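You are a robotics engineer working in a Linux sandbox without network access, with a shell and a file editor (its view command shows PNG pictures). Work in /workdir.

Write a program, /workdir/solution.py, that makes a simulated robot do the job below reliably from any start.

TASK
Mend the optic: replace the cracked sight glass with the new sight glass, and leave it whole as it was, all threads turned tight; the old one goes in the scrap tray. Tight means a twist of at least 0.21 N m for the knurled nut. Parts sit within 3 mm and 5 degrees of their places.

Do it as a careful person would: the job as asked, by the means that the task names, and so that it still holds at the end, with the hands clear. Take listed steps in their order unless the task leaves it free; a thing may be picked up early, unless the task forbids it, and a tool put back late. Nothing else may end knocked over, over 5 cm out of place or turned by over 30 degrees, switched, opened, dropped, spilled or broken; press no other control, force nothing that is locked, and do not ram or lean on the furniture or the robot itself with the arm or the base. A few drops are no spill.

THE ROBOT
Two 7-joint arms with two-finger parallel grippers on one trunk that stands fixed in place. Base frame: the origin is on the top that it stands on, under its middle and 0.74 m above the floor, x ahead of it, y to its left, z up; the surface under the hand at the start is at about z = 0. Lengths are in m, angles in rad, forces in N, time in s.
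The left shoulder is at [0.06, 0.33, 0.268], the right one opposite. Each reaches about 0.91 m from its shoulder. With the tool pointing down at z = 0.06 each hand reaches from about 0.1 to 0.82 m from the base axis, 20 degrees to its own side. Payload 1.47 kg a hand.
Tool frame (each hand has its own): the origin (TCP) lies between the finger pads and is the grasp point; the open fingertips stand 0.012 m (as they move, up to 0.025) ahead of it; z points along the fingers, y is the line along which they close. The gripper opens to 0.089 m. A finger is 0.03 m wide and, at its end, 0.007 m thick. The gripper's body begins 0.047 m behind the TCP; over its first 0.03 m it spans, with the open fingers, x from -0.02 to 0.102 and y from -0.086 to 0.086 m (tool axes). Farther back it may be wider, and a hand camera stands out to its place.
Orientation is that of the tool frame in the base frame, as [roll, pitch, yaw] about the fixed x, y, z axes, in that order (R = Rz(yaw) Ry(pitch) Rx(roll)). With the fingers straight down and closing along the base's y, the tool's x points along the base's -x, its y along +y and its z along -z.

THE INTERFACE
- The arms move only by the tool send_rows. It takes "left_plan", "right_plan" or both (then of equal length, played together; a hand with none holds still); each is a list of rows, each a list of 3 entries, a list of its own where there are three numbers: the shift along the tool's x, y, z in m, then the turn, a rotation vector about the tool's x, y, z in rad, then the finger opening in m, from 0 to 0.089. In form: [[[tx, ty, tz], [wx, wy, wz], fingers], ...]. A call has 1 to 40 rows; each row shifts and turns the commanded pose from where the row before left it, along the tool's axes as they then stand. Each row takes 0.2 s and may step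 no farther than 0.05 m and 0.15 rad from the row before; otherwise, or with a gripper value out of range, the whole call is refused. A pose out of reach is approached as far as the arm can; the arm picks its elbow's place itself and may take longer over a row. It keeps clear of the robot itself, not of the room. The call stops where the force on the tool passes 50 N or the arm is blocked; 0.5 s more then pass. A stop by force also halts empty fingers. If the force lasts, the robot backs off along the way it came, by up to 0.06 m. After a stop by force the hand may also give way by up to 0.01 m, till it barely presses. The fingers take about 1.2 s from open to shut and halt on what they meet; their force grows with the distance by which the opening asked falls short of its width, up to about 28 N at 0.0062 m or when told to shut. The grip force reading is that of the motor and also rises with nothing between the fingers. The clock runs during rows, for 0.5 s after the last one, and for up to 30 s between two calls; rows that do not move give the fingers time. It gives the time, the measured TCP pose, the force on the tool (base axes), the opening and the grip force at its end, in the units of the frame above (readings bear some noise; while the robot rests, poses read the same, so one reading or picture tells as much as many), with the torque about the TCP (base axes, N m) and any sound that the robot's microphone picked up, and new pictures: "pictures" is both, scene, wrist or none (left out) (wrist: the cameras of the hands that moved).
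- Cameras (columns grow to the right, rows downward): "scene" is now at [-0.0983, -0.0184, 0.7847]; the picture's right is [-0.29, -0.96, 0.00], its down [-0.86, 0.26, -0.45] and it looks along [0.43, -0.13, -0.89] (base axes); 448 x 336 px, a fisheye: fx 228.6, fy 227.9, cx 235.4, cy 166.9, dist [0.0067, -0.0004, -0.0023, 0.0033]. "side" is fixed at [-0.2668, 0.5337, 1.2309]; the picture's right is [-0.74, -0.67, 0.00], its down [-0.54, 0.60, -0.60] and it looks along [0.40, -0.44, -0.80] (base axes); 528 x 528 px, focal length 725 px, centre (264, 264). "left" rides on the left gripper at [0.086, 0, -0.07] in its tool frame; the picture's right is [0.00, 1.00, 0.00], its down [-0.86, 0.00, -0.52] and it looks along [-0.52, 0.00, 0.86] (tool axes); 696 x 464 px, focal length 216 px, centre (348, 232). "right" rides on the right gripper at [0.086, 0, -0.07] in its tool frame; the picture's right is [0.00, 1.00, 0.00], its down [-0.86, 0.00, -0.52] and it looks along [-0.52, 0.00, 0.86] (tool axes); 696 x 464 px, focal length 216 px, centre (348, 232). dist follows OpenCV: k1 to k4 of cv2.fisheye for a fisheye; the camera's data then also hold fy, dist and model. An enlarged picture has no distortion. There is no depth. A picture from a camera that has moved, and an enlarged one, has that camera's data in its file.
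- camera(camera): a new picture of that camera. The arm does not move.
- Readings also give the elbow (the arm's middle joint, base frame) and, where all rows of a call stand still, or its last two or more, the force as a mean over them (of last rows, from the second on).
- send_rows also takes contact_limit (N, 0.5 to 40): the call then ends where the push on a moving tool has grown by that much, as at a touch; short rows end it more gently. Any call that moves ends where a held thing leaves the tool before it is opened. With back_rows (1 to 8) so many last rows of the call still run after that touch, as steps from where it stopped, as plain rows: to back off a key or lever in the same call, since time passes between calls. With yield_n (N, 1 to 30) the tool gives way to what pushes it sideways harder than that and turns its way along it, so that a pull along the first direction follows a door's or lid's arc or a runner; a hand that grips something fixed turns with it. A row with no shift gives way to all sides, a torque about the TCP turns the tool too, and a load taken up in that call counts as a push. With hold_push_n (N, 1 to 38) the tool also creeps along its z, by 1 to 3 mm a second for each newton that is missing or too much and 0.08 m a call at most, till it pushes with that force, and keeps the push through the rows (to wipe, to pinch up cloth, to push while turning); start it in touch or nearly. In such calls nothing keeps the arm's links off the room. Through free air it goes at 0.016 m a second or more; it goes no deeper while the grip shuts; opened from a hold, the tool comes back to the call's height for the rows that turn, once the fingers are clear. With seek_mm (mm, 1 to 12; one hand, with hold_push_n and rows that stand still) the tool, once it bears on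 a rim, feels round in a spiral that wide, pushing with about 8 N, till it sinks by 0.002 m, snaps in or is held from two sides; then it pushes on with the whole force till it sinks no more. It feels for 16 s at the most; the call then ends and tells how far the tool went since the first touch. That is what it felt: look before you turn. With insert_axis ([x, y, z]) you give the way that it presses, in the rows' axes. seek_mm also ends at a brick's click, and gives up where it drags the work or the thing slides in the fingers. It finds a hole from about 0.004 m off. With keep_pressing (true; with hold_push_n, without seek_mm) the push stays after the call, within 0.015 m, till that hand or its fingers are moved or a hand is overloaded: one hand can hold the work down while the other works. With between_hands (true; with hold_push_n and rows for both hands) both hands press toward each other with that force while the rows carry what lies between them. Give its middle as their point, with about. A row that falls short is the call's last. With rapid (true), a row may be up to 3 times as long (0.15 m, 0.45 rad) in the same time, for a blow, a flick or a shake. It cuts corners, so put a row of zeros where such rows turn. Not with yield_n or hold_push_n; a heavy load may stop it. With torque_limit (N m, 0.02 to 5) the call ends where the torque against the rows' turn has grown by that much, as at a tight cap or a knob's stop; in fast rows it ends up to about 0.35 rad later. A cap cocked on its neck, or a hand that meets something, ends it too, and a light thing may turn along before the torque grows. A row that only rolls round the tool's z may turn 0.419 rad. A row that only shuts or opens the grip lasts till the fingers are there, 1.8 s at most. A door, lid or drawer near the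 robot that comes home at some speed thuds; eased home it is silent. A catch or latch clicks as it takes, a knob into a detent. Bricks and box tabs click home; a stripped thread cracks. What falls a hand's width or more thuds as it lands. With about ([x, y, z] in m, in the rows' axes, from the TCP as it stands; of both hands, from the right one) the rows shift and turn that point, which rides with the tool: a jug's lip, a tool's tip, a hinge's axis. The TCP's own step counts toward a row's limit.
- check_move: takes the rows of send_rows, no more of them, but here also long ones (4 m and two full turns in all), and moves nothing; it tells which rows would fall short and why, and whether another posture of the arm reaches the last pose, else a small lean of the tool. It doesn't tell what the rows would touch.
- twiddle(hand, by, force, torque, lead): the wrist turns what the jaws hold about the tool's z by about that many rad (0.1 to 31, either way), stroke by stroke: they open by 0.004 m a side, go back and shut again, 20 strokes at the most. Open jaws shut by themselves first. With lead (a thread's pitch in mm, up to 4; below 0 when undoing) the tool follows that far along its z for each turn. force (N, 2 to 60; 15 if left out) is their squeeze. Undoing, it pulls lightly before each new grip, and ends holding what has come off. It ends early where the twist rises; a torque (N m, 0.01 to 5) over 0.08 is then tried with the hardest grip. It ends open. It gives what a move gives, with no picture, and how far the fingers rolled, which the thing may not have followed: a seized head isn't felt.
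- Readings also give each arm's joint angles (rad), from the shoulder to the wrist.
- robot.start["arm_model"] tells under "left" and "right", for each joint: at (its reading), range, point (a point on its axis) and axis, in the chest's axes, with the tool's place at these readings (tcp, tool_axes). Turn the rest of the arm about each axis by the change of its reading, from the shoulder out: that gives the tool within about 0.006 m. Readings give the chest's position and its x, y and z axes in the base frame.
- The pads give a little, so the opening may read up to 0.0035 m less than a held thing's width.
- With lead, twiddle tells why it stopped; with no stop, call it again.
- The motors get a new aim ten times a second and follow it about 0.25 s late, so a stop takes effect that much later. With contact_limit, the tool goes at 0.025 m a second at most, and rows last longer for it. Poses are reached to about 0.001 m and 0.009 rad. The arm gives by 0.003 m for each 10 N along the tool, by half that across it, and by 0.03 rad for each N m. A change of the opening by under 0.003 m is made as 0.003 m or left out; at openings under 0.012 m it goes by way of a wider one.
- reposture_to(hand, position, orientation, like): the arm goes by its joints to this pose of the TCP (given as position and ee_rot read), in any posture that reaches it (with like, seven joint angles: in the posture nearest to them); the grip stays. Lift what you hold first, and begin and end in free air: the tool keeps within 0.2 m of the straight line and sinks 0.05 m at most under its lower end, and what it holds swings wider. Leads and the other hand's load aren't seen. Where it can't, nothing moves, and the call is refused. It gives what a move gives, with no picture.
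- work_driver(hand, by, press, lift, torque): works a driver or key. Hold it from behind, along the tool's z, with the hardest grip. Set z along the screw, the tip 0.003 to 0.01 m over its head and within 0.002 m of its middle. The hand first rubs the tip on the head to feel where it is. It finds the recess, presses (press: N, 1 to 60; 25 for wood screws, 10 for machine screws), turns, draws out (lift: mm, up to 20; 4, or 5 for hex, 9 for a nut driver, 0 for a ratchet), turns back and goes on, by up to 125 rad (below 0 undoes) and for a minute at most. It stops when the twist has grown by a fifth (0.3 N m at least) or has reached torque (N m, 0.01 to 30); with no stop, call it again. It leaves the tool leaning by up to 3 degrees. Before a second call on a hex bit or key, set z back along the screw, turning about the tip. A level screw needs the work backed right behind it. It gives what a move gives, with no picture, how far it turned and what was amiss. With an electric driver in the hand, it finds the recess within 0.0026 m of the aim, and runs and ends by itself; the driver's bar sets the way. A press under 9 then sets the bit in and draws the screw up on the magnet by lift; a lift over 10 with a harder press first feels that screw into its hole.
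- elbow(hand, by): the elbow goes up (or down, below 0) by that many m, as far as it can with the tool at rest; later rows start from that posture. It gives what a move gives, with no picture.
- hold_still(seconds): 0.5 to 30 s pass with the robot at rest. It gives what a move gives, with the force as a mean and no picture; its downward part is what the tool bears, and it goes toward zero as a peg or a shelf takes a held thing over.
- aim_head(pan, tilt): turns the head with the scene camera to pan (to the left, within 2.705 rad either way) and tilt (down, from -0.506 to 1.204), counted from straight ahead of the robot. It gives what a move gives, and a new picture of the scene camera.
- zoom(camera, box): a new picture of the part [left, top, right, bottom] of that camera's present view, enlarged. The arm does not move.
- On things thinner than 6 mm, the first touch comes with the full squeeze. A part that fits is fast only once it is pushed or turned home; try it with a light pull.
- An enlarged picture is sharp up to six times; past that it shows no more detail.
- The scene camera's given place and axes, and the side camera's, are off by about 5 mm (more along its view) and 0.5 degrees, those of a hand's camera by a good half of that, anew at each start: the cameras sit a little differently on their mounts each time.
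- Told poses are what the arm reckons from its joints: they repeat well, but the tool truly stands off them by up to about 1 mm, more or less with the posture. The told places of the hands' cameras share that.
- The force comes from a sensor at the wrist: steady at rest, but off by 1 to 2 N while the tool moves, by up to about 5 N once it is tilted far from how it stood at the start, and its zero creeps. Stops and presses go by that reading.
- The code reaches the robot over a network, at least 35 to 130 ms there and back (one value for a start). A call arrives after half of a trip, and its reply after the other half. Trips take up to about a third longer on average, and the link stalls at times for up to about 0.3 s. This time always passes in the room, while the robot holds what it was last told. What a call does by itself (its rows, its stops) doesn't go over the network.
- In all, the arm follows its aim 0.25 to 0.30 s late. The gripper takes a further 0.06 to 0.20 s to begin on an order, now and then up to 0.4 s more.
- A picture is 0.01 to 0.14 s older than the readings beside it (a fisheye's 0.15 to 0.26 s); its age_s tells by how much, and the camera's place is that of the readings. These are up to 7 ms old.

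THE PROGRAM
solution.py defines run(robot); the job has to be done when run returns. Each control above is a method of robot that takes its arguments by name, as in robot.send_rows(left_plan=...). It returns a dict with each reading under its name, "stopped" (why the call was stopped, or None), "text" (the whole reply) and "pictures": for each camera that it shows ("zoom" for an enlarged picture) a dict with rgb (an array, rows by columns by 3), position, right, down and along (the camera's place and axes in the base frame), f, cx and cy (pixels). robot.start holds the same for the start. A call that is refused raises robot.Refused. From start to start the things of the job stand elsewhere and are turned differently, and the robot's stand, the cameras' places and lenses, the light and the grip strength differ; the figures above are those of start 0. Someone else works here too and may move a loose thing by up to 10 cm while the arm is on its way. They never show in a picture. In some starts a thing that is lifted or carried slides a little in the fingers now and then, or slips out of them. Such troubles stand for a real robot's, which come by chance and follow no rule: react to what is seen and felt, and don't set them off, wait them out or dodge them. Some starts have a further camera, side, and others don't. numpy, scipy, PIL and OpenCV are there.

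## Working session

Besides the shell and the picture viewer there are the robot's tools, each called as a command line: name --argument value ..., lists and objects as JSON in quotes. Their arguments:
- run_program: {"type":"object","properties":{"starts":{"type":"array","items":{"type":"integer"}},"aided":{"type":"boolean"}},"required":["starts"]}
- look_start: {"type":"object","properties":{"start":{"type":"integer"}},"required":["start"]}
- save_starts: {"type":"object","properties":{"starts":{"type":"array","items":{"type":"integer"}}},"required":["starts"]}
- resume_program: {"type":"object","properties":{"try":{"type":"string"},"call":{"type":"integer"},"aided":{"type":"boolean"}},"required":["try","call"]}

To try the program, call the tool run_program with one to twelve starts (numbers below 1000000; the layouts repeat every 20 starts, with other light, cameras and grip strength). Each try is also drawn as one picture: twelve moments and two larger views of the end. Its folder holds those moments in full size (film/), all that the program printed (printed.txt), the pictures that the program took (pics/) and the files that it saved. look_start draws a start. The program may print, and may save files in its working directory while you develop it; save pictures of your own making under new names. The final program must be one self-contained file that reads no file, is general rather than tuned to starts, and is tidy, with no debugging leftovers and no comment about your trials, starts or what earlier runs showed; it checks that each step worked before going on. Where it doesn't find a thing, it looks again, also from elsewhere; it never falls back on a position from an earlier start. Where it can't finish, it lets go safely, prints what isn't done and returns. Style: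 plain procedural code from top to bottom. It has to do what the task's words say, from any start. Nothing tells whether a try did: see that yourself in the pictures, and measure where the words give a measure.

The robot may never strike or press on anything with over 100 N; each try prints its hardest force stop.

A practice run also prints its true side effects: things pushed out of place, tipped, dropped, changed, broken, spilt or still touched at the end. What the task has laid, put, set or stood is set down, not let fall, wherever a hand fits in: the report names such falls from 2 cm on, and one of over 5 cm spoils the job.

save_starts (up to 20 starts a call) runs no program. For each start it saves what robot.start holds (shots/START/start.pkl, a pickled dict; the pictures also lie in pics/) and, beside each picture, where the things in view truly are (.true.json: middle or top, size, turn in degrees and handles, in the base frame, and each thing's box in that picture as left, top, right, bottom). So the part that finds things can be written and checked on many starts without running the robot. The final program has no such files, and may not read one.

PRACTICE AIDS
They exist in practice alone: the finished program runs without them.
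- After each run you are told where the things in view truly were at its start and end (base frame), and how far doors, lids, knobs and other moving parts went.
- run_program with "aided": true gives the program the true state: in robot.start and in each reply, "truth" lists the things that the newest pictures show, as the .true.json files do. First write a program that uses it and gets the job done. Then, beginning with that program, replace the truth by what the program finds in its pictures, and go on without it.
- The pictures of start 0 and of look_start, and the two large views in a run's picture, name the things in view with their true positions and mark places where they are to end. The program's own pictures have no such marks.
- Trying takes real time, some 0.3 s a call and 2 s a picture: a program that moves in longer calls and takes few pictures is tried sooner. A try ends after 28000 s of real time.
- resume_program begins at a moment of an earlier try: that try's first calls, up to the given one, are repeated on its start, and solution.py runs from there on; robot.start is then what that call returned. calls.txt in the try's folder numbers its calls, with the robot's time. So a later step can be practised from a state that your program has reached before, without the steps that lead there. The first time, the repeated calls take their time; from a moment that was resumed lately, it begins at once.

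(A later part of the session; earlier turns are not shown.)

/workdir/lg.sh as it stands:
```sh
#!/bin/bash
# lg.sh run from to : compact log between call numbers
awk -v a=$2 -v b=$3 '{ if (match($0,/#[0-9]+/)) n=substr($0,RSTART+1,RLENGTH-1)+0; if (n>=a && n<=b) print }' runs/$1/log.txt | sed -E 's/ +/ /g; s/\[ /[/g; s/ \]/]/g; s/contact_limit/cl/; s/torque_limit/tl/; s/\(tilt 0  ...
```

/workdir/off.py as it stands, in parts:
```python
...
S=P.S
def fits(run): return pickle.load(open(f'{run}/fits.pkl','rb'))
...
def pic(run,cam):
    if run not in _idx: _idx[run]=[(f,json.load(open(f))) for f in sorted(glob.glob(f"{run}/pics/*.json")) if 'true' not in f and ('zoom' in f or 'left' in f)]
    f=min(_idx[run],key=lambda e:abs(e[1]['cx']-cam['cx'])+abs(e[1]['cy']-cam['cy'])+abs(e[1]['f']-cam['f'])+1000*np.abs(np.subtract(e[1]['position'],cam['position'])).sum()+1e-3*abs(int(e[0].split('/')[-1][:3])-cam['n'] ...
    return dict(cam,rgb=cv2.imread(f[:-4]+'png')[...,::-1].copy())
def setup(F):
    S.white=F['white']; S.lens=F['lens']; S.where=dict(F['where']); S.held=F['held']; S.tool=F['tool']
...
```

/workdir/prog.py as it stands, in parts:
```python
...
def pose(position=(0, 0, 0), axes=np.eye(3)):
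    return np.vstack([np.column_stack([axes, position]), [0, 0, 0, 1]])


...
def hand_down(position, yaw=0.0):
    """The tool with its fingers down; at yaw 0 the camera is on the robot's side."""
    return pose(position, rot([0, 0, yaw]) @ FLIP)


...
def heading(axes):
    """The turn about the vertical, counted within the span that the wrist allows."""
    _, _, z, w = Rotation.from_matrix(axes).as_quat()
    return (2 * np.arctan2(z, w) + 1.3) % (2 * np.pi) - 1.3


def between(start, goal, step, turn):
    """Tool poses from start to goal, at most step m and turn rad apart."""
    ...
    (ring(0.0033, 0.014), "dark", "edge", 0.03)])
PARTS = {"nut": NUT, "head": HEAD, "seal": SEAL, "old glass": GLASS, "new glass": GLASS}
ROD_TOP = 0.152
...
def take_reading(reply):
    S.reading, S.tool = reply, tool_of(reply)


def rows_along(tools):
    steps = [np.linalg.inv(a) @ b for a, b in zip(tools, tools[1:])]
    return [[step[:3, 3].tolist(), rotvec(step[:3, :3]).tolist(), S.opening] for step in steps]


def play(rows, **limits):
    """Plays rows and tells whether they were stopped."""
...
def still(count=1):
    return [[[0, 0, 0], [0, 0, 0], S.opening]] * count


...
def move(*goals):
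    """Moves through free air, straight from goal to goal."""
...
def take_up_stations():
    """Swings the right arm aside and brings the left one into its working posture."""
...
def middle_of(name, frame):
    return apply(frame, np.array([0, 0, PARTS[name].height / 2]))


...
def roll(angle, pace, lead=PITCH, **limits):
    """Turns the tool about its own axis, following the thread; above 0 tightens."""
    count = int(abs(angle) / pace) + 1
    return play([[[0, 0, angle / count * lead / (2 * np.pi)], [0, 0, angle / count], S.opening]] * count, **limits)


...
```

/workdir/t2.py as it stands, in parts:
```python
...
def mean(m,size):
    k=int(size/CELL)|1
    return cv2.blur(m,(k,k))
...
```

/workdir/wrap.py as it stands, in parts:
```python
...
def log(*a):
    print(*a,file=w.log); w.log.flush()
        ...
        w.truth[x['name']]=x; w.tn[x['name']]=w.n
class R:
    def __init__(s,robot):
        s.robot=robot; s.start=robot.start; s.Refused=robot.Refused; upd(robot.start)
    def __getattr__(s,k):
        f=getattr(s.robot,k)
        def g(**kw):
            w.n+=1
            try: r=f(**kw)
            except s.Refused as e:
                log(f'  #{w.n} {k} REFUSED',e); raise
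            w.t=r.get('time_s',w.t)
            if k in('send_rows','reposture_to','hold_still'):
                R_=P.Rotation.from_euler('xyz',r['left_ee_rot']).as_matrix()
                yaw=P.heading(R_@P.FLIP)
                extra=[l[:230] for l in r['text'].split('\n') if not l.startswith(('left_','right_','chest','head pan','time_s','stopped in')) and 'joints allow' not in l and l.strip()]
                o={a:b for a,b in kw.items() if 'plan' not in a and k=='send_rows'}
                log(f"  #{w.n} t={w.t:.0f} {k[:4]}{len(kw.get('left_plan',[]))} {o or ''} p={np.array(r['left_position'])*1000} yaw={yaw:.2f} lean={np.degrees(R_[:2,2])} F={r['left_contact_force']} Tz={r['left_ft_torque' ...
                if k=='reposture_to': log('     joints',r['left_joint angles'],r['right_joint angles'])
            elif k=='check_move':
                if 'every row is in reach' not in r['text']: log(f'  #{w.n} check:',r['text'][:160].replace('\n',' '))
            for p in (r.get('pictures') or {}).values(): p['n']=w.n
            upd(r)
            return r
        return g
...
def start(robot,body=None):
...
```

View /workdir/start0/pics/000_side.png

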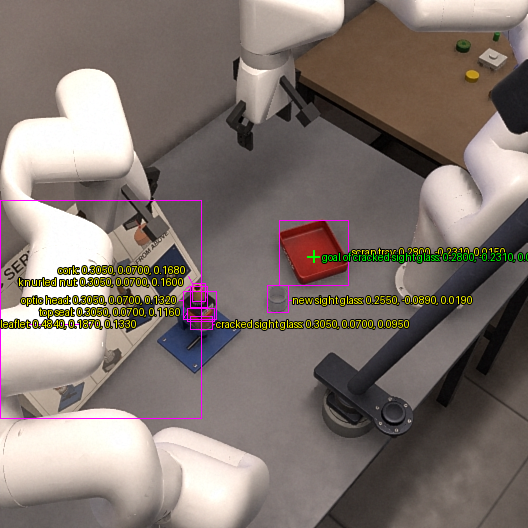

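View /workdir/runs/015_start49/film.png

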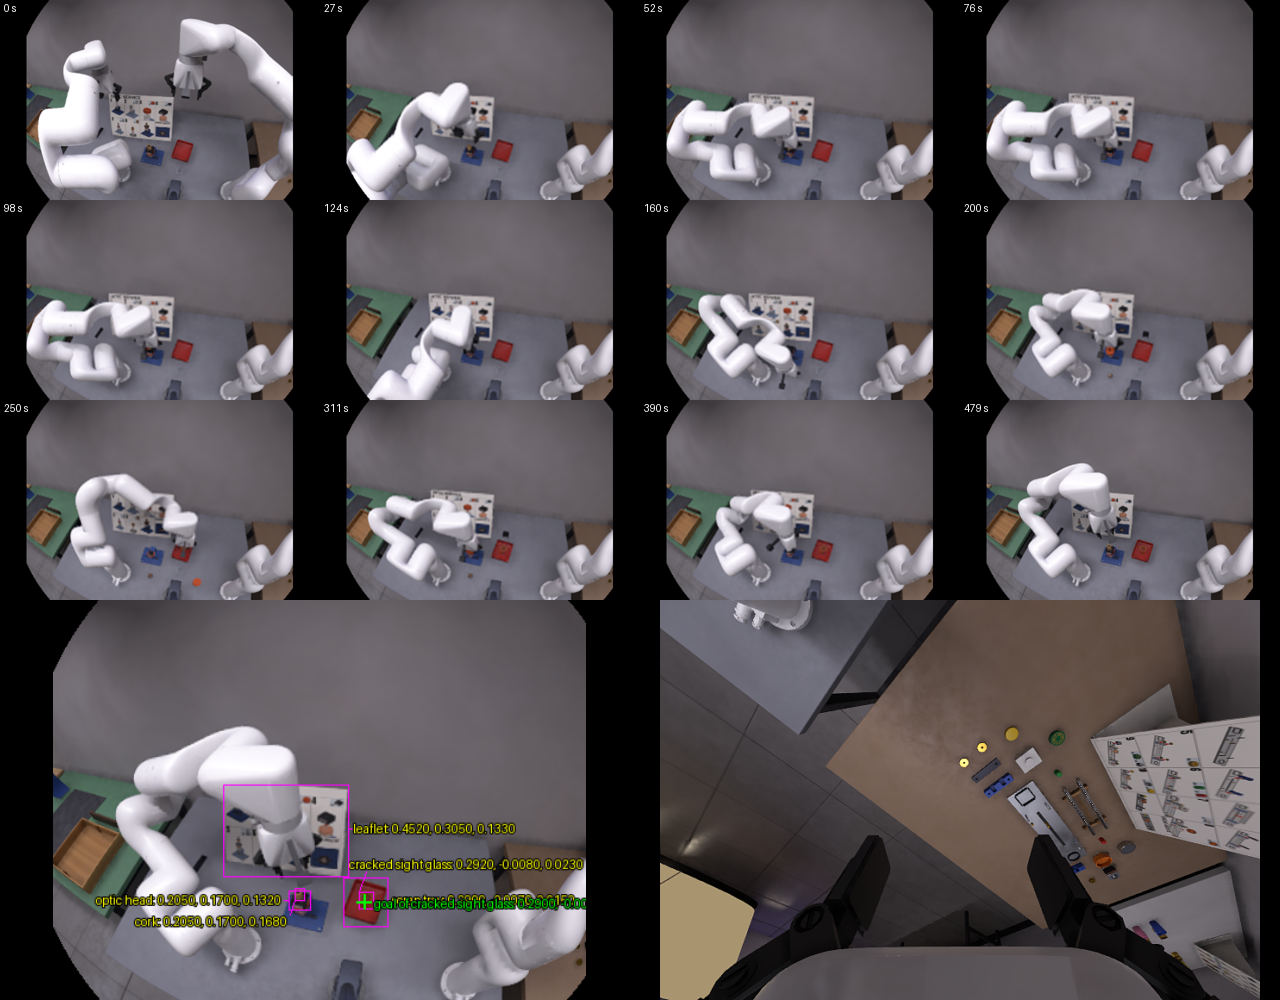

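```bash
cd /workdir; head -c 1500 runs/015_start49/calls.txt; echo; sed -n 139,143p runs/015_start49/calls.txt | cut -c1-400; grep -n "leant" runs/015_*/log.txt | cut -c1-200; grep "= free_spot" runs/015_*/log.txt
```

```text
1 1.6 s send_rows
2 5.4 s reposture_to
3 7.0 s send_rows
4 13.4 s reposture_to
5 14.8 s send_rows
6 14.8 s camera
7 17.5 s zoom
8 19.4 s send_rows
9 19.4 s zoom
10 20.8 s send_rows
11 20.9 s zoom
12 23.9 s send_rows
13 23.9 s zoom
14 26.9 s send_rows
15 27.0 s zoom
16 28.2 s send_rows
17 28.3 s zoom
18 31.2 s send_rows
19 31.3 s zoom
20 34.3 s send_rows
21 34.4 s zoom
22 38.9 s send_rows
23 39.0 s zoom
24 39.0 s zoom
25 39.1 s zoom
26 39.2 s zoom
27 40.7 s zoom
28 42.3 s send_rows
29 42.4 s check_move
30 45.2 s send_rows
31 45.3 s zoom
32 46.3 s send_rows
33 49.5 s send_rows
34 49.6 s zoom
35 50.6 s send_rows
36 51.8 s send_rows
37 52.8 s send_rows
38 53.5 s send_rows
39 53.6 s zoom
40 54.6 s send_rows
41 56.0 s send_rows
42 59.4 s send_rows
43 61.4 s send_rows
44 64.4 s send_rows
45 65.2 s send_rows
46 65.2 s zoom
47 66.3 s send_rows
48 67.7 s send_rows
49 70.7 s send_rows
50 72.3 s send_rows
51 75.2 s send_rows
52 76.0 s send_rows
53 76.1 s zoom
54 77.2 s send_rows
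55 78.5 s send_rows
56 81.5 s send_rows
57 83.1 s send_rows
58 86.1 s send_rows
59 86.9 s send_rows
60 86.9 s zoom
61 88.0 s send_rows
62 89.4 s send_rows
63 92.3 s send_rows
64 94.0 s send_rows
65 96.9 s send_rows
66 97.7 s send_rows
67 97.8 s zoom
68 98.8 s send_rows
69 100.2 s send_rows
70 103.2 s send_rows
71 104.6 s send_rows
72 107.6 s send_rows
73 108.4 s send_rows
74 108.4 s zoom
75 109.5 s send_rows
76 110.8 s send_rows
77 113.8 s send_rows
78 115.2 s send_rows
79 118.2 s send_rows
80 119.0 s send_rows
8
139 187.2 s send_rows
140 187.3 s zoom
141 188.4 s send_rows
142 190.5 s send_rows
143 192.4 s send_rows
runs/015_start49/log.txt:199:  #142 t=190 send8 {'contact_limit': 4} p=[420.5 -11.2  32.2] yaw=-0.00 lean=[-0.  -0.2] F=[-0.2, 0.7, -0.6] Tz=0.0 w=42.1 g=27.7  ['the left forearm leant on something, u
runs/015_start49/log.txt:201:  #143 t=192 send7 {'contact_limit': 3} p=[420.5 -11.5  27.1] yaw=-0.00 lean=[-0.  -0.2] F=[-0.5, 0.3, 0.4] Tz=0.01 w=42.1 g=28.0 STOP stopped in row 7 (left hand): the fo
runs/015_start40/log.txt:    = free_spot [ 180.   70.]
runs/015_start40/log.txt:    = free_spot [ 250.  200.]
runs/015_start40/log.txt:    = free_spot [360. -70.]
runs/015_start41/log.txt:    = free_spot [ 130.  120.]
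runs/015_start41/log.txt:    = free_spot [ 310.  250.]
runs/015_start41/log.txt:    = free_spot [ 280.  340.]
runs/015_start43/log.txt:    = free_spot [ 190.  210.]
runs/015_start43/log.txt:    = free_spot [ 250.   90.]
runs/015_start43/log.txt:    = free_spot [ 310.  370.]
runs/015_start44/log.txt:    = free_spot [ 310.  360.]
runs/015_start44/log.txt:    = free_spot [ 360.   90.]
runs/015_start44/log.txt:    = free_spot [ 410.  340.]
runs/015_start45/log.txt:    = free_spot [250. -10.]
runs/015_start45/log.txt:    = free_spot [ 250.  250.]
runs/015_start45/log.txt:    = free_spot [ 320.  310.]
runs/015_start46/log.txt:    = free_spot [ 190.  170.]
runs/015_start46/log.txt:    = free_spot [ 360.  300.]
runs/015_start46/log.txt:    = free_spot [ 280.  320.]
runs/015_start47/log.txt:    = free_spot [ 280.  350.]
runs/015_start47/log.txt:    = free_spot [ 280.  470.]
runs/015_start48/log.txt:    = free_spot [ 130.  160.]
runs/015_start48/log.txt:    = free_spot [ 310.   40.]
runs/015_start48/log.txt:    = free_spot [ 310.  310.]
runs/015_start49/log.txt:    = free_spot [  90.  150.]
runs/015_start49/log.txt:    = free_spot [420. -10.]
runs/015_start49/log.txt:    = free_spot [ 100. -120.]
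```

```bash
cd /workdir
for s in 40 41 42 43 44 45 46 47 48 49; do echo "== $s"; grep "lens" runs/015_start$s/log.txt | tail -1 | sed -E 's/ +/ /g' | cut -c1-260;  grep "fit#" runs/015_start$s/log.txt | grep " nut " | sed -n '6,8p' | sed -E 's/ +/ /g; s/lean=\[[^]]*\]//' | cut -c1-200; done
```

```text
== 40
 fit#21 nut at=[ 304.5 70.1 141. ] yaw=0.0 lean=[ 0. 0.] d=[ 0. 0. 0.] sup=[ 89 93 79] err=[-0.5 0.1 -0. ] (tilt 0 yaw -90.0) ('lens', array([ 0.4, 1.1, 2.7, 0.4, -2.7, 6.6]))
 fit#34 nut at=[ 304.2 70.1 141. ] yaw=0.0  d=[-0.3 -0. 0. ] sup=[ 99 97 93] err=[-0.8 0.1 -0. ] (tilt 0 yaw -90.0) 
 fit#39 nut at=[ 305.5 69.8 140.3] yaw=0.0  d=[ 1.3 -0.3 -0.7] sup=[ 88 97 94] err=[ 0.5 -0.2 -0.7] (tilt 0 yaw -90.0) 
 fit#46 nut at=[ 305.2 69.6 141.4] yaw=0.0  d=[-0.3 -0.1 0.2] sup=[ 89 99 96] err=[ 0.2 -0.4 -0.6] (tilt 0 yaw -167.0) 
== 41
 fit#21 nut at=[ 254.1 120.2 141. ] yaw=0.0 lean=[ 0. 0.] d=[ 0. 0. 0.] sup=[ 96 92 82] err=[-0.9 0.2 -0. ] (tilt 0 yaw -90.0) ('lens', array([-1.1, -0.5, 0.7, -6.2, 1.7, 0.5]))
 fit#34 nut at=[ 253.3 120.4 141. ] yaw=0.0  d=[-0.5 -0.1 0. ] sup=[ 76 97 92] err=[-1.7 0.4 -0. ] (tilt 0 yaw -90.0) 
 fit#39 nut at=[ 254.4 120.1 140.3] yaw=0.0  d=[ 1.1 -0.3 -0.7] sup=[ 99 97 89] err=[-0.6 0.1 -0.7] (tilt 0 yaw -90.0) 
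 fit#46 nut at=[ 254.8 120.3 140.8] yaw=0.0  d=[ 0.3 0.2 -0.4] sup=[ 90 96 93] err=[-0.2 0.3 -1.2] (tilt 0 yaw -139.0) 
== 42
 fit#21 nut at=[ 253.8 218.9 141. ] yaw=0.0 lean=[ 0. 0.] d=[ 0. 0. 0.] sup=[ 83 85 74] err=[-1.2 -1.1 -0. ] (tilt 0 yaw -90.0) ('lens', array([-0.9, 3.2, -3.2, 5.4, 1.2, 2. ]))
 fit#34 nut at=[ 253.2 218.9 141. ] yaw=0.0  d=[-0.1 0. 0. ] sup=[ 43 96 89] err=[-1.8 -1.1 -0. ] (tilt 0 yaw -90.0) 
 fit#39 nut at=[ 255.2 218.1 139.5] yaw=0.0  d=[ 2. -0.9 -1.5] sup=[ 88 97 81] err=[ 0.2 -1.9 -1.5] (tilt 0 yaw -90.0) 
 fit#46 nut at=[ 256.5 219.5 139.8] yaw=0.0  d=[ 1.3 1.4 -0.6] sup=[ 83 97 93] err=[ 1.5 -0.5 -2.2] (tilt 0 yaw -167.0) 
== 43
 fit#21 nut at=[ 305.3 219.7 141. ] yaw=0.0 lean=[ 0. 0.] d=[-0. 0. 0.] sup=[ 95 90 80] err=[ 0.3 -0.3 -0. ] (tilt 0 yaw -90.0) ('lens', array([ 0.4, 1.2, -3.6, 1.1, 1.2, 2.4]))
 fit#34 nut at=[ 305. 219.7 141. ] yaw=0.0  d=[-0.1 0.2 0. ] sup=[ 93 97 94] err=[ 0. -0.3 -0. ] (tilt 0 yaw -90.0) 
 fit#39 nut at=[ 306. 219.4 140.3] yaw=0.0  d=[ 0.9 -0.3 -0.7] sup=[ 90 99 90] err=[ 1. -0.6 -0.7] (tilt 0 yaw -90.0) 
 fit#46 nut at=[ 306.2 219.9 140.9] yaw=0.0  d=[ 0.3 0.5 -0.2] sup=[ 82 97 94] err=[ 1.2 -0.1 -1.1] (tilt 0 yaw -167.0) 
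== 44
 fit#21 nut at=[ 305.7 220.3 141. ] yaw=0.0 lean=[ 0. 0.] d=[ 0. 0. 0.] sup=[ 90 96 75] err=[ 0.7 0.3 -0. ] (tilt 0 yaw -90.0) ('lens', array([-0.5, -1.8, -3. , 5.4, -0.1, 6.8]))
 fit#34 nut at=[ 305.5 220.3 141. ] yaw=0.0  d=[-0.4 -0. 0. ] sup=[ 99 97 93] err=[ 0.5 0.3 -0. ] (tilt 0 yaw -90.0) 
 fit#39 nut at=[ 306.8 219.7 140.2] yaw=0.0  d=[ 1.2 -0.7 -0.8] sup=[ 86 97 94] err=[ 1.8 -0.3 -0.8] (tilt 0 yaw -90.0) 
 fit#46 nut at=[ 306.7 220.5 141.1] yaw=0.0  d=[-0. 0.8 0.1] sup=[ 92 97 94] err=[ 1.7 0.5 -0.9] (tilt 0 yaw -167.0) 
== 45
 fit#21 nut at=[ 203.8 119.5 141. ] yaw=0.0 lean=[ 0. 0.] d=[-0. -0. 0.] sup=[ 92 93 72] err=[-1.2 -0.5 -0. ] (tilt 0 yaw -90.0) ('lens', array([ 0. , -0.4, -4.8, -4.4, -2.3, 8.2]))
 fit#34 nut at=[ 203.9 119.6 141. ] yaw=0.0  d=[ 0.2 -0. 0. ] sup=[ 93 97 89] err=[-1.1 -0.4 -0. ] (tilt 0 yaw -90.0) 
 fit#39 nut at=[ 204.3 118.9 140.5] yaw=0.0  d=[ 0.3 -0.7 -0.5] sup=[ 93 97 82] err=[-0.7 -1.1 -0.5] (tilt 0 yaw -90.0) 
 fit#46 nut at=[ 205. 119.5 140.9] yaw=0.0  d=[ 0.7 0.5 -0.5] sup=[ 85 97 86] err=[-0. -0.5 -1.1] (tilt 0 yaw -137.0) 
== 46
 fit#21 nut at=[ 306.2 170.4 141. ] yaw=0.0 lean=[ 0. 0.] d=[-0. -0. 0.] sup=[ 89 91 81] err=[ 1.2 0.4 -0. ] (tilt 0 yaw -90.0) ('lens', array([ 0.1, 3. , 2.6, 2.5, 2.3, 3.8]))
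 fit#34 nut at=[ 306. 170. 141.] yaw=0.0  d=[-0.3 -0.2 0. ] sup=[ 96 97 93] err=[ 1. 0. -0.] (tilt 0 yaw -90.0) 
 fit#39 nut at=[ 306.3 169.4 140.6] yaw=0.0  d=[ 0.3 -0.7 -0.4] sup=[ 94 99 88] err=[ 1.3 -0.6 -0.4] (tilt 0 yaw -90.0) 
 fit#46 nut at=[ 306.8 169.8 141. ] yaw=0.0  d=[ 0.5 0.5 -0.4] sup=[ 86 97 92] err=[ 1.8 -0.2 -1. ] (tilt 0 yaw -167.0) 
== 47
 fit#21 nut at=[ 204.3 219.9 141. ] yaw=0.0 lean=[ 0. 0.] d=[-0. -0. 0.] sup=[ 89 96 80] err=[-0.7 -0.1 -0. ] (tilt 0 yaw -90.0) ('lens', array([-3. , 0.8, -5. , -4.9, -2.6, 1.6]))
 fit#34 nut at=[ 203.7 220. 141. ] yaw=0.0  d=[-0.7 0.3 0. ] sup=[ 42 97 92] err=[-1.3 -0. -0. ] (tilt 0 yaw -90.0) 
 fit#39 nut at=[ 205.3 219.4 140. ] yaw=0.0  d=[ 1.6 -0.5 -1. ] sup=[ 85 97 86] err=[ 0.3 -0.6 -1. ] (tilt 0 yaw -90.0) 
 fit#46 nut at=[ 206. 220.5 139.9] yaw=0.0  d=[ 0.7 1.1 -1. ] sup=[ 83 97 81] err=[ 1. 0.5 -2.1] (tilt 0 yaw -167.0) 
== 48
 fit#21 nut at=[ 255. 169.7 141. ] yaw=0.0 lean=[ 0. 0.] d=[ 0. -0. 0.] sup=[ 96 93 78] err=[-0. -0.3 -0. ] (tilt 0 yaw -90.0) ('lens', array([ 1.5, 1.4, -1.9, -3.1, 3. , 3.2]))
 fit#34 nut at=[ 255.1 169.8 141. ] yaw=0.0  d=[-0.2 0.2 0. ] sup=[ 96 99 93] err=[ 0.1 -0.2 -0. ] (tilt 0 yaw -90.0) 
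 fit#39 nut at=[ 255.8 169.2 140.7] yaw=0.0  d=[ 0.8 -0.6 -0.3] sup=[ 100 99 88] err=[ 0.8 -0.8 -0.3] (tilt 0 yaw -90.0) 
 fit#46 nut at=[ 256.1 169.6 141.1] yaw=0.0  d=[ 0.3 0.4 -0.5] sup=[ 94 97 96] err=[ 1.1 -0.4 -0.9] (tilt 0 yaw -167.0) 
== 49
 fit#21 nut at=[ 205.2 170.3 141. ] yaw=0.0 lean=[ 0. 0.] d=[ 0. 0. 0.] sup=[ 94 90 78] err=[ 0.2 0.3 -0. ] (tilt 0 yaw -90.0) ('lens', array([-1.2, 0.5, 3.9, -0.6, -6.2, 3.9]))
 fit#34 nut at=[ 205.3 170.5 141. ] yaw=0.0  d=[ 0.3 0.1 0. ] sup=[ 89 97 92] err=[ 0.3 0.5 -0. ] (tilt 0 yaw -90.0) 
 fit#39 nut at=[ 205.9 170. 140.4] yaw=0.0  d=[ 0.5 -0.5 -0.6] sup=[ 90 97 90] err=[ 0.9 0. -0.6] (tilt 0 yaw -90.0) 
 fit#46 nut at=[ 206. 170.6 141.4] yaw=0.0  d=[ 0.1 0.6 0.1] sup=[ 88 97 93] err=[ 1. 0.6 -0.6] (tilt 0 yaw -137.0) 
```

```bash
cd /workdir; python3 - <<'E'
import pickle,numpy as np,glob
np.set_printoptions(precision=1,suppress=True,linewidth=200)
import prog as P
for s in range(40,50):
    st=pickle.load(open(f'runs/015_start{s}/state.pkl','rb'))
    m=st['mount']
    print(s,'mount',m[:3,3]*1000,'along',np.round(m[:3,2],3).tolist(),'lens',st['lens']*1000,'n',len(st['mounts']), 'sd',np.std([x[:3,3] for x in st['mounts']],0)*1000)
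E
./lg.sh 015_start42 5 50 220
```

```text
40 mount [ 86.7   0.2 -70.1] along [-0.516, 0.001, 0.856] lens [ 0.4  1.1  2.7  0.4 -2.7  6.6] n 65 sd [0.3 0.4 0.2]
41 mount [ 86.7   0.1 -70.1] along [-0.516, 0.0, 0.856] lens [-1.1 -0.5  0.7 -6.2  1.7  0.5] n 78 sd [0.3 0.3 0.2]
42 mount [ 86.4  -0.5 -70.1] along [-0.516, -0.001, 0.856] lens [-0.9  3.2 -3.2  5.4  1.2  2. ] n 53 sd [0.2 0.4 0.2]
43 mount [ 86.2  -0.3 -70. ] along [-0.518, 0.0, 0.856] lens [ 0.4  1.2 -3.6  1.1  1.2  2.4] n 65 sd [0.3 0.3 0.1]
44 mount [ 85.8   0.1 -70.1] along [-0.517, -0.0, 0.856] lens [-0.5 -1.8 -3.   5.4 -0.1  6.8] n 73 sd [0.4 0.3 0.2]
45 mount [ 86.7  -0.2 -70.1] along [-0.517, 0.001, 0.856] lens [ 0.  -0.4 -4.8 -4.4 -2.3  8.2] n 33 sd [0.3 0.3 0.1]
46 mount [ 85.7   0.2 -70.1] along [-0.519, 0.0, 0.855] lens [0.1 3.  2.6 2.5 2.3 3.8] n 73 sd [0.4 0.3 0.2]
47 mount [ 86.7  -0.1 -69.9] along [-0.518, -0.0, 0.856] lens [-3.   0.8 -5.  -4.9 -2.6  1.6] n 59 sd [0.3 0.2 0.1]
48 mount [ 86.1  -0.3 -70. ] along [-0.517, -0.001, 0.856] lens [ 1.5  1.4 -1.9 -3.1  3.   3.2] n 67 sd [0.3 0.3 0.2]
49 mount [ 86.1   0.4 -70.1] along [-0.517, 0.0, 0.856] lens [-1.2  0.5  3.9 -0.6 -6.2  3.9] n 67 sd [0.3 0.3 0.2]
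 #5 t=14 send4 p=[269.6 100.2 400.9] yaw=-0.00 F=[0.1, -0.1, -0.1] Tz=-0.01 w=88.7 
>> spot_leaflet 
 = spot_leaflet at=[349. 204. 0.] yaw=6.0 lean=[0. 0.]
 truth ([0.447, 0.214, 0.133], -84.0)
>> spot_tray 
 = spot_tray at=[155. -60. 0.] yaw=-53.1 lean=[0. -0.]
 truth ([0.156, -0.059, 0.015], -53.0)
>> spot_optic 
 peaks [((0.252, 0.214), 0.41)] max 0.41453543
 fit#7 nut at=[254. 219.9 136.5] yaw=0.0 d=[2. 5.9 -4.5] sup=[92 100 99] err=[-1. -0.1 -4.5]  
 = spot_optic at=[252. 214. 0.] yaw=0.0 lean=[0. 0.]
 truth None
> calibrate
 #8 t=19 send7 p=[281.5 254.1 280.1] yaw=0.00 F=[0.0, 0.2, 0.0] Tz=0.0 w=88.7 
 #10 t=21 send4 p=[232.4 174.4 280.1] yaw=-0.01 F=[-0.2, 0.1, 0.1] Tz=0.0 w=88.7 
 #12 t=24 send12 p=[252.2 214.5 279.6] yaw=1.50 F=[0.0, -0.1, -0.5] Tz=0.01 w=88.7 
 #14 t=27 send12 p=[252.3 213.8 280.5] yaw=3.00 F=[0.1, -0.1, -0.2] Tz=0.0 w=88.7 
 #16 t=29 send3 p=[251.9 215.4 214.5] yaw=3.00 F=[-0.2, 0.1, -0.2] Tz=-0.01 w=88.7 
 #18 t=32 send12 p=[253.1 214.5 214.] yaw=1.50 F=[0.1, -0.2, -0.1] Tz=-0.01 w=88.7 
 #20 t=35 send12 p=[252.5 215. 215.4] yaw=-0.00 F=[-0.1, 0.1, -0.3] Tz=-0.01 w=88.7 
 fit#21 nut at=[253.8 218.9 141.] yaw=0.0 d=[1.8 4.9 0.] sup=[83 84 74] err=[-1.2 -1.1 -0.]  ('lens', array([-0.9, 3.2, -3.2, 5.4, 1.2, 2.]))
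 fit#21 nut at=[253.8 218.9 141.] yaw=0.0 d=[-0. -0. 0.] sup=[83 85 74] err=[-1.2 -1.1 -0.]  ('lens', array([-0.9, 3.2, -3.2, 5.4, 1.2, 2.1]))
 fit#21 nut at=[253.8 218.9 141.] yaw=0.0 d=[0. 0. 0.] sup=[83 85 74] err=[-1.2 -1.1 -0.]  ('lens', array([-0.9, 3.2, -3.2, 5.4, 1.2, 2.]))
> search new glass
 #22 t=40 send12 p=[270.3 99.8 399.9] yaw=-0.00 F=[0.1, 0.1, 0.0] Tz=-0.01 w=88.7 
 peaks [((0.254, 0.064), 0.56), ((0.489, -0.402), 0.54), ((0.514, -0.401), 0.3)] max 0.56110156
 fit#27 new glass at=[254.6 63.1 0.] yaw=0.0 d=[0.6 -0.9 0.] sup=[26 0 79 79] err=[-2.4 0.1 0.]  
> transfer nut put_aside
>> pick nut
>>> reach_for nut
 #28 t=44 send1 p=[270.4 100. 400.] yaw=0.00 F=[-0.1, 0.2, -0.2] Tz=0.0 w=49.9 
>>>> grasp_for nut
>>>>> best_of 0.05 
 = best_of at=[253.8 218.9 168.] yaw=0.0 lean=[0. 0.]
 = grasp_for at=[253.8 218.9 168.] yaw=0.0 lean=[0. 0.]
 #30 t=47 send12 p=[254. 219.2 218.2] yaw=0.00 F=[0.2, 0.0, 0.1] Tz=-0.01 w=49.9 
 fit#31 nut at=[253.4 218.9 141.] yaw=0.0 d=[-0.4 -0. 0.] sup=[97 100 92] err=[-1.6 -1.1 -0.]  
 #32 t=48 send2 p=[254. 219.1 218.5] yaw=0.00 F=[-0.2, -0.1, 0.0] Tz=0.0 w=49.9 
 #33 t=52 send13 {'cl': 5} p=[253.5 219. 168.2] yaw=0.00 F=[-0.1, 0.1, 0.1] Tz=-0.01 w=49.9 
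 fit#34 nut at=[253.2 218.9 141.] yaw=0.0 d=[-0.1 0. 0.] sup=[43 96 89] err=[-1.8 -1.1 -0.]  
 #35 t=53 send2 p=[253.2 219.1 167.9] yaw=0.00 F=[0.1, 0.1, 0.3] Tz=0.0 w=49.9 
>>> unscrew_nut
>>>> new_grip -1
 #36 t=54 send1 p=[253.2 219.1 167.8] yaw=0.00 F=[0.2, 0.0, 0.0] Tz=0.0 w=42.0 
 #37 t=55 send2 p=[253.5 219.4 167.9] yaw=-0.58 F=[0.0, -0.1, -0.1] Tz=0.0 w=42.0 
 #38 t=56 send1 p=[253.3 219.4 167.7] yaw=-0.57 F=[-0.1, 0.0, 0.0] Tz=0.0 w=42.0 
 fit#39 nut at=[255.2 218.1 139.5] yaw=0.0 d=[2. -0.9 -1.5] sup=[88 97 81] err=[0.2 -1.9 -1.5]  
 #40 t=57 send2 p=[255.5 218.5 166.8] yaw=-0.57 F=[0.1, 0.0, 0.1] Tz=-0.01 w=42.0 
>>>>> close_on nut
 #41 t=58 send1 p=[255.6 218.7 166.8] yaw=-0.57 F=[0.2, 1.1, 0.0] Tz=-0.01 w=29.9 g=27.6 
 #42 t=62 send13 p=[254.6 217.5 167.5] yaw=4.70 F=[-2.5, -3.9, -2.4] Tz=-0.03 w=29.3 g=27.8 
>>>> new_grip -1
 #43 t=63 send1 p=[254.6 217.5 167.5] yaw=4.70 F=[-0.1, 0.0, 0.0] Tz=-0.01 w=42.3 
 #44 t=66 send11 p=[255. 218. 167.9] yaw=0.23 F=[0.1, 0.0, 0.0] Tz=0.0 w=42.3 
 #45 t=67 send1 p=[255.4 218.2 168.1] yaw=0.23 F=[-0.2, 0.0, -0.1] Tz=-0.01 w=42.3 
 fit#46 nut at=[256.5 219.5 139.8] yaw=0.0 d=[1.3 1.4 -0.6] sup=[83 97 93] err=[1.5 -0.5 -2.2]  
 #47 t=68 send2 p=[256.4 219.5 167.2] yaw=0.23 F=[0.1, -0.1, 0.2] Tz=-0.01 w=42.3 
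>>>>> close_on nut
 #48 t=70 send1 p=[256.3 220.1 167.] yaw=0.23 F=[-0.8, 3.3, 1.0] Tz=-0.01 w=29.9 g=27.7 
 #49 t=72 send11 p=[254.9 218.2 167.5] yaw=4.70 F=[-5.9, -4.5, 1.1] Tz=-0.03 w=29.9 g=28.0 
>>>> new_grip -1
 #50 t=74 send1 p=[254.8 218.2 167.5] yaw=4.70 F=[-0.1, -0.1, 0.0] Tz=-0.01 w=42.0 
```

```bash
cd /workdir; cat > t6.py <<'E'
from off import *
import sys
for s in range(40,50):
    run=f'runs/015_start{s}'; Fs=fits(run)
    cal=[F for F in Fs if len(F['n'])>1][-1]
    nuts=[F for F in Fs if F['name']=='nut' and F['n'][-1]>cal['n'][-1] and len(F['n'])==1][:3]
    setup(cal)
    pics=[pic(run,c) for c in cal['cams']]
    ext=[pic(run,F['cams'][0]) for F in nuts[1:3]]
    lens0=cal['out'][2]; nut=cal['out'][0]
    S.lens=lens0.copy()
    for sl in (0.004,0.004):
        n2,sup,S.lens=P.fit(pics+ext,'nut',nut,P.ON_TABLE,sl,lens_spread=(0.004,)*3+(0.006,)*3)
    lens1=S.lens.copy()
    true=np.array(cal['truth']['centre'][:2])
    line=f"{s} dl={(lens1-lens0)*1000} "
    for name in ('nut','head','seal','old glass'):
        c=[F for F in Fs if F['name']==name and len(F['n'])==1 and F['held'] is None and F['n'][-1]>cal['n'][-1]]
        if len(c)<2: continue
        F=c[1]; setup(F); p=pic(run,F['cams'][0])
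        line+=f" | {name[:4]}"
        for lens,nn in ((lens0,nut),(lens1,n2)):
            S.lens=lens
            fr,sup,_=P.fit([p],name,F['out'][0],(0.004,0.004,0.004,0,0,0.05 if name=='head' else 0),0.006)
            e=(fr[:3,3]-np.r_[nn[:2,3],P.PARTS[name].seat])*1000
            line+=f" {P.rot([0,0,-P.heading(F['tool'][:3,:3]@P.FLIP)])@e}"
    print(line.replace('  ',' ').replace('[ ','['))
E
python3 t6.py
```

```text
40 dl=[-0.1 0. -0.2 0.1 0.7 0.1] | nut [0.9 -0.1 -0.8] [0.8 -0.1 -0.6] | head [0.9 -0.1 -0.2] [0.8 -0.1 0. ] | seal [0.3 0.4 -0.6] [0.2 0.3 -0.4] | old [0.4 0.1 -0.2] [0.3 0. -0. ]
41 dl=[-0.1 0.2 -0.4 1.3 0.5 0.4] | nut [1.  0.1 -1.2] [1.  0.1 -0.8] | head [0.4 0.1 -0.9] [0.3 0.1 -0.5] | seal [0.4 0.6 -1. ] [0.3 0.5 -0.7] | old [0.4 0.6 -0.9] [0.3 0.5 -0.5]
42 dl=[0.1 -0.5 -1.2 -2.8 -1.3 -0.6] | nut [2.2 0.1 -2.1] [1.2 0.1 -1. ]
43 dl=[-0.  0.1 -0.2 0.5 0.1 0.1] | nut [0.8 0. -0.8] [0.8 -0. -0.6] | head [0.2 0.1 -0.3] [0.1 0.1 -0.2] | seal [0.4 -0.4 -0.4] [0.3 -0.5 -0.3] | old [0.3 -0.1 -0.6] [0.3 -0.1 -0.5]
44 dl=[0. -0.1 -0.1 -0.7 -0.1 -0.2] | nut [1.1 0.1 -0.8] [1.  0.1 -0.7] | head [0.7 -0.1 -0.5] [0.5 -0.1 -0.4] | seal [0.5 -0.5 -0.6] [0.4 -0.4 -0.4] | old [0.6 -0. -0.7] [0.5 -0. -0.6]
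45 dl=[-0. -0.1 -0.1 -0.8 0.1 -0.1] | nut [1.4 0.1 -0.9] [1.2 0.1 -0.8] | head [0.7 0.3 -0.2] [0.6 0.3 -0.1] | seal [0.7 0.5 -0.8] [0.5 0.5 -0.8] | old [0.8 1.1 -0.4] [0.7 1.1 -0.4]
46 dl=[0.5 -0. -0.2 -0.1 -2.8 -0.6] | nut [0.7 -0.4 -0.6] [0.7 -0.1 -0.5] | head [0.1 -0.3 -0.4] [0.1 -0.1 -0.3] | seal [-0. -0.7 -0.7] [-0.1 -0.5 -0.5] | old [0.3 -0.7 -0.3] [0.2 -0.4 -0.2]
47 dl=[-0.1 -0. -0.5 -0.2 0.5 0.1] | nut [1.6 0.2 -1.5] [1.3 0.1 -1.1] | head [0.6 0. -0.9] [0.3 -0.1 -0.5] | seal [-0.8 -709.3 -113.4] [-1.9 -710.6 -115.2]
48 dl=[-0.1 -0.2 0. -1.3 0.6 -0. ] | nut [1.1 0.1 -0.7] [0.9 0. -0.7] | head [0.8 -0.1 -0.4] [0.7 -0.1 -0.4] | seal [0.6 -0.1 -0.6] [0.4 -0.2 -0.6] | old [0.6 0.2 -0.4] [0.5 0.2 -0.4]
49 dl=[-0.2 -0.1 -0.1 -0.5 1.1 0.1] | nut [1.1 0.2 -0.6] [1.  0.1 -0.5] | head [0.8 0.1 -0.1] [0.8 0. -0. ] | seal [0.5 0.5 -0.1] [0.4 0.4 -0.1] | old [0.6 0.9 -0. ] [0.5 0.8 0.1]
```

```bash
cd /workdir; cat > sup.py <<'E'
from off import *
import sys,collections
D=collections.defaultdict(list)
for run in sorted(glob.glob(sys.argv[1])):
    try: Fs=fits(run)
    except Exception: continue
    for F in Fs:
        if len(F['n'])>1 or not F['truth']: continue
        fr=F['out'][0]; c=P.middle_of(F['name'],fr)
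        ok=np.linalg.norm(c-F['truth']['centre'])<0.008
        far=np.linalg.norm(F['cams'][0]['position']-c)>0.22
        key=(F['name'].split()[-1],'held' if F['held'] else 'far' if far else 'near',ok)
        D[key].append((F['out'][1],run[5:],F['n'][0]))
for k in sorted(D):
    a=np.array([x[0] for x in D[k]])*100
    print(k,len(a),'min',a.min(0).round().astype(int),'med',np.median(a,0).round().astype(int),'max',a.max(0).round().astype(int),'| worst' if k[2] else '| best',[(r,n,(s*100).round().astype(int).tolist()) for s,r,n in sorted(D[k],key=lambda x:x[0].mean()*(1 if k[2] else -1))[:2]])
E
python3 sup.py 'runs/015_*'; ./lg.sh 015_start41 185 200 200 | head -40
```

```text
('glass', 'far', np.True_) 11 min [ 26   0  35  64] med [ 67  33  79  92] max [  78   44   90  100] | worst [('015_start47', 27, [43, 4, 54, 71]), ('015_start42', 27, [26, 0, 79, 79])]
('glass', 'held', np.True_) 31 min [ 50  40  79  50] med [ 64  49  85  83] max [  82   74   94  100] | worst [('015_start44', 191, [64, 43, 86, 76]), ('015_start44', 187, [65, 42, 90, 74])]
('glass', 'near', np.False_) 1 min [  0   0  22  24] med [  0   0  22  24] max [  0   0  22  24] | best [('015_start41', 164, [0, 0, 22, 24])]
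('glass', 'near', np.True_) 37 min [ 32  21  68  74] med [ 67  40  93  90] max [ 93  69  99  99] | worst [('015_start45', 144, [33, 25, 76, 85]), ('015_start46', 144, [35, 22, 79, 89])]
('head', 'held', np.True_) 35 min [  68  100   94] med [  79  100  100] max [  86  100  100] | worst [('015_start48', 219, [69, 100, 97]), ('015_start43', 220, [68, 100, 100])]
('head', 'near', np.True_) 39 min [  81  100   43] med [ 100  100   69] max [ 100  100  100] | worst [('015_start48', 223, [100, 100, 43]), ('015_start40', 220, [97, 100, 49])]
('nut', 'far', np.False_) 8 min [  0  17  10] med [  3  23  17] max [   8   26  100] | best [('015_start42', 144, [4, 24, 100]), ('015_start42', 156, [3, 25, 100])]
('nut', 'far', np.True_) 10 min [  92  100   93] med [  97  100  100] max [ 100  100  100] | worst [('015_start42', 7, [92, 100, 99]), ('015_start44', 7, [97, 100, 93])]
('nut', 'held', np.True_) 29 min [ 67  94  83] med [ 81  97  92] max [  96  100   97] | worst [('015_start45', 97, [71, 96, 83]), ('015_start41', 263, [67, 99, 92])]
('nut', 'near', np.True_) 188 min [ 42  64  51] med [ 89  97  90] max [ 100  100   99] | worst [('015_start40', 31, [93, 69, 53]), ('015_start42', 34, [43, 96, 89])]
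('seal', 'far', np.False_) 9 min [  0   6  25] med [  0  14  28] max [  3  26  57] | best [('015_start47', 196, [0, 6, 57]), ('015_start47', 197, [1, 19, 36])]
('seal', 'held', np.True_) 30 min [  93   90  100] med [  99   94  100] max [ 100   99  100] | worst [('015_start40', 195, [93, 94, 100]), ('015_start44', 209, [94, 93, 100])]
('seal', 'near', np.True_) 37 min [ 69  58  11] med [ 99  94  57] max [ 100   99  100] | worst [('015_start46', 208, [94, 97, 11]), ('015_start43', 205, [96, 94, 14])]
 #185 t=260 send11 p=[253.2 119.9 203.] yaw=0.00 F=[0.2, -0.3, -0.1] Tz=-0.01 w=40.7 g=28.5 
 fit#186 new glass at=[254.2 119.8 166.1] yaw=-22.0 d=[0.5 -0.3 -0.7] sup=[81 74 90 57] err=[0.2 0.8 -0.9]  
>>>> bring 
 #187 t=262 send4 p=[252.4 120.6 128.8] yaw=0.00 F=[0.0, -0.2, -0.2] Tz=-0.01 w=40.7 g=27.7 
 fit#188 new glass at=[253. 120.6 91.7] yaw=-22.0 d=[-0.1 0. -0.] sup=[65 49 83 83] err=[-0. 0.7 -1.3]  
 #189 t=263 send2 p=[253.5 119.6 128.9] yaw=0.00 F=[0.1, -0.4, -0.1] Tz=-0.01 w=40.7 g=27.6 
 fit#190 new glass at=[254.3 120.1 91.6] yaw=-22.0 d=[-0. -0. 0.1] sup=[68 47 85 75] err=[-0.7 1.1 -0.4]  
 #191 t=266 send10 {'cl': 5} p=[253.9 119.7 112.5] yaw=0.00 F=[-0.2, 0.1, 0.3] Tz=-0.01 w=40.7 g=27.9 STOP stopped in row 10 (left hand): the force on the tool changed by as much as was asked; the com
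>>> let_go
 #192 t=268 send1 p=[253.9 119.7 112.4] yaw=0.00 F=[-0.1, -0.2, -0.1] Tz=-0.01 w=61.6 
 fit#193 new glass at=[254.7 120.3 75.3] yaw=-22.0 d=[0.2 0.3 -0.7] sup=[69 40 86 76] err=[-0.2 1.3 -0.7]  
 #194 t=269 send4 p=[253.5 120.3 186.8] yaw=0.00 F=[0.4, -0.2, -0.2] Tz=-0.02 w=61.6 
> transfer seal put_back
>> pick seal
>>> reach_for seal
 #195 t=270 send1 p=[253.5 120.3 186.8] yaw=0.00 F=[0.4, -0.2, -0.2] Tz=-0.01 w=68.4 
>>>> grasp_for seal
>>>>> best_of 0.0691 
 = best_of at=[280.1 340.5 25.5] yaw=0.0 lean=[0. 0.]
 = grasp_for at=[280.1 340.5 25.5] yaw=0.0 lean=[0. 0.]
 #197 t=274 send13 p=[279.6 339.9 75.8] yaw=-0.00 F=[0.3, -0.2, 0.0] Tz=-0.01 w=68.4 
 fit#198 seal at=[279.9 340. 0.] yaw=-0.1 d=[-0.2 -0.5 0.] sup=[100 82 100] err=[-1.1 -0. -0.]  
 #199 t=275 send2 p=[279.6 339.9 75.7] yaw=-0.00 F=[0.2, -0.1, 0.0] Tz=-0.01 w=68.4 
 #200 t=278 send13 {'cl': 5} p=[280.6 339.8 25.1] yaw=0.00 F=[0.0, -0.4, -0.1] Tz=-0.01 w=68.4 
```

```bash
cd /workdir; python3 - <<'E'
import re
s=open('wrap.py').read()
s=s.replace("if k in('send_rows','reposture_to','hold_still'):","if k in('send_rows','reposture_to','hold_still','elbow'):")
s=s.replace("""g={r['left_finger_force']}",""","""g={r['left_finger_force']} e={swivel(r):.0f}",""")
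s=s.replace("if k=='reposture_to': log(","if k in('reposture_to',): log(")
s=s.replace("class R:","""def swivel(r):
    d=np.subtract(r['left_position'][:2],(0.06,0.33)); e=np.subtract(r['left_elbow'][:2],(0.06,0.33))
    return 1000*(d[0]*e[1]-d[1]*e[0])/np.linalg.norm(d)
class R:""")
open('wrap.py','w').write(s)
E
cat > solution.py <<'E'
import sys; sys.path.insert(0,'/workdir')
import importlib, wrap; importlib.reload(wrap)
from wrap import P,log,np
def body(robot):
    S=P.S
    S.robot, S.white, S.lens, S.mounts = robot, np.ones(3), np.zeros(6), []
    S.where, S.held, S.grip, S.opening, S.head_yaw = {"robot": P.pose()}, None, None, 0.089, None
    P.take_reading(robot.start); P.take_up_stations()
    def el(by=0.3):
        t=S.tool.copy(); e=S.reading['left_elbow']
        P.take_reading(robot.elbow(hand='left',by=by)); log('   elbow',e,'->',S.reading['left_elbow'],S.reading['left_joint angles'],'tcp d',(S.tool-t)[:3,3]*1000)
    el()
    P.move(P.hand_down([0.205,0.12,0.22])); el()
    P.roll(-4.7,0.41,lead=0); P.play(P.still()); log(S.reading['left_elbow'],S.reading['left_joint angles']); el()
    P.roll(5.5,0.41,lead=0); P.play(P.still()); log(S.reading['left_elbow'],S.reading['left_joint angles']); el()
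    P.move(P.hand_down([0.205,0.22,0.22])); el()
    P.roll(-4.7,0.41,lead=0); P.play(P.still()); log(S.reading['left_elbow'],S.reading['left_joint angles']); el()
    P.roll(4.7,0.41,lead=0); P.play(P.still()); el()
    P.move(P.hand_down([0.25,-0.1,0.25])); el()
    for ang in (-1.35,-0.8,-1.9,-2.4):
        pos=[0.06+0.43*np.cos(ang),-0.33+0.43*np.sin(ang),0.45]
        a=P.Rotation.from_matrix(P.hand_down(pos,ang-0.95)[:3,:3]).as_euler('xyz').tolist()
        try: r=robot.reposture_to(hand='right',position=pos,orientation=a,like=[ang+0.1,0,0,1.7,0,1.5,-2.1])
        except robot.Refused as e: continue
        P.take_reading(r)
        robot.camera(camera='scene')
        for xy in ((0.137,-0.179),(0.117,-0.179),(0.10,-0.20),(0.15,-0.22)):
            out=''
            for yaw in (-0.8,0,0.8,1.6,2.4,3.2,4.0):
                ok=[]
                for z in (0.25,0.04):
                    tools=[S.tool]
                    for g in (P.hand_down([*xy,0.25],yaw),P.hand_down([*xy,z],yaw)): tools+=P.between(tools[-1],g,0.2,1.0)[1:]
                    ok.append('every row is in reach' in robot.robot.check_move(left_plan=P.rows_along(tools))['text'])
                out+=' '+''.join('Y' if o else '-' for o in ok)
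            log('reach',ang,xy,out)
def run(robot): wrap.start(robot,body)
E
cat sol_dev.py
```

```text
import sys; sys.path.insert(0,'/workdir')
import wrap
def run(robot): wrap.start(robot)
```

run_program --starts '[45]' --aided true

```text
start 45: the program ran to its end; ended at 64 s after 255 calls; force stops 0; side effects: none; picture: runs/016_start45/film.png
truly, at the start (base frame, m): new sight glass middle [0.094, 0.148, 0.019], turned 41.0 degrees; top seal middle [0.205, 0.12, 0.116], turned -90.0 degrees; optic head middle [0.205, 0.12, 0.132], turned -90.0 degrees; knurled nut middle [0.205, 0.12, 0.16], turned -90.0 degrees; cork middle [0.205, 0.12, 0.168], turned -90.0 degrees; cracked sight glass middle [0.205, 0.12, 0.095], turned -90.0 degrees; optic scrap top [0.117, -0.179, 0.004], turned -156.0 degrees; leaflet middle [0.427, 0.075, 0.133], turned -102.0 degrees
truly, at the end (base frame, m): new sight glass middle [0.094, 0.148, 0.019], turned 41.0 degrees; top seal middle [0.205, 0.12, 0.116], turned -90.0 degrees; optic head middle [0.205, 0.12, 0.132], turned -90.0 degrees; knurled nut middle [0.205, 0.12, 0.16], turned -90.0 degrees; cork middle [0.205, 0.12, 0.168], turned -90.0 degrees; cracked sight glass middle [0.205, 0.12, 0.095], turned -90.0 degrees; optic scrap top [0.117, -0.179, 0.004], turned -156.0 degrees; scrap tray middle [0.117, -0.179, 0.015], turned -156.0 degrees; leaflet middle [0.427, 0.075, 0.133], turned -102.0 degrees
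calls 31 t 61.0
```

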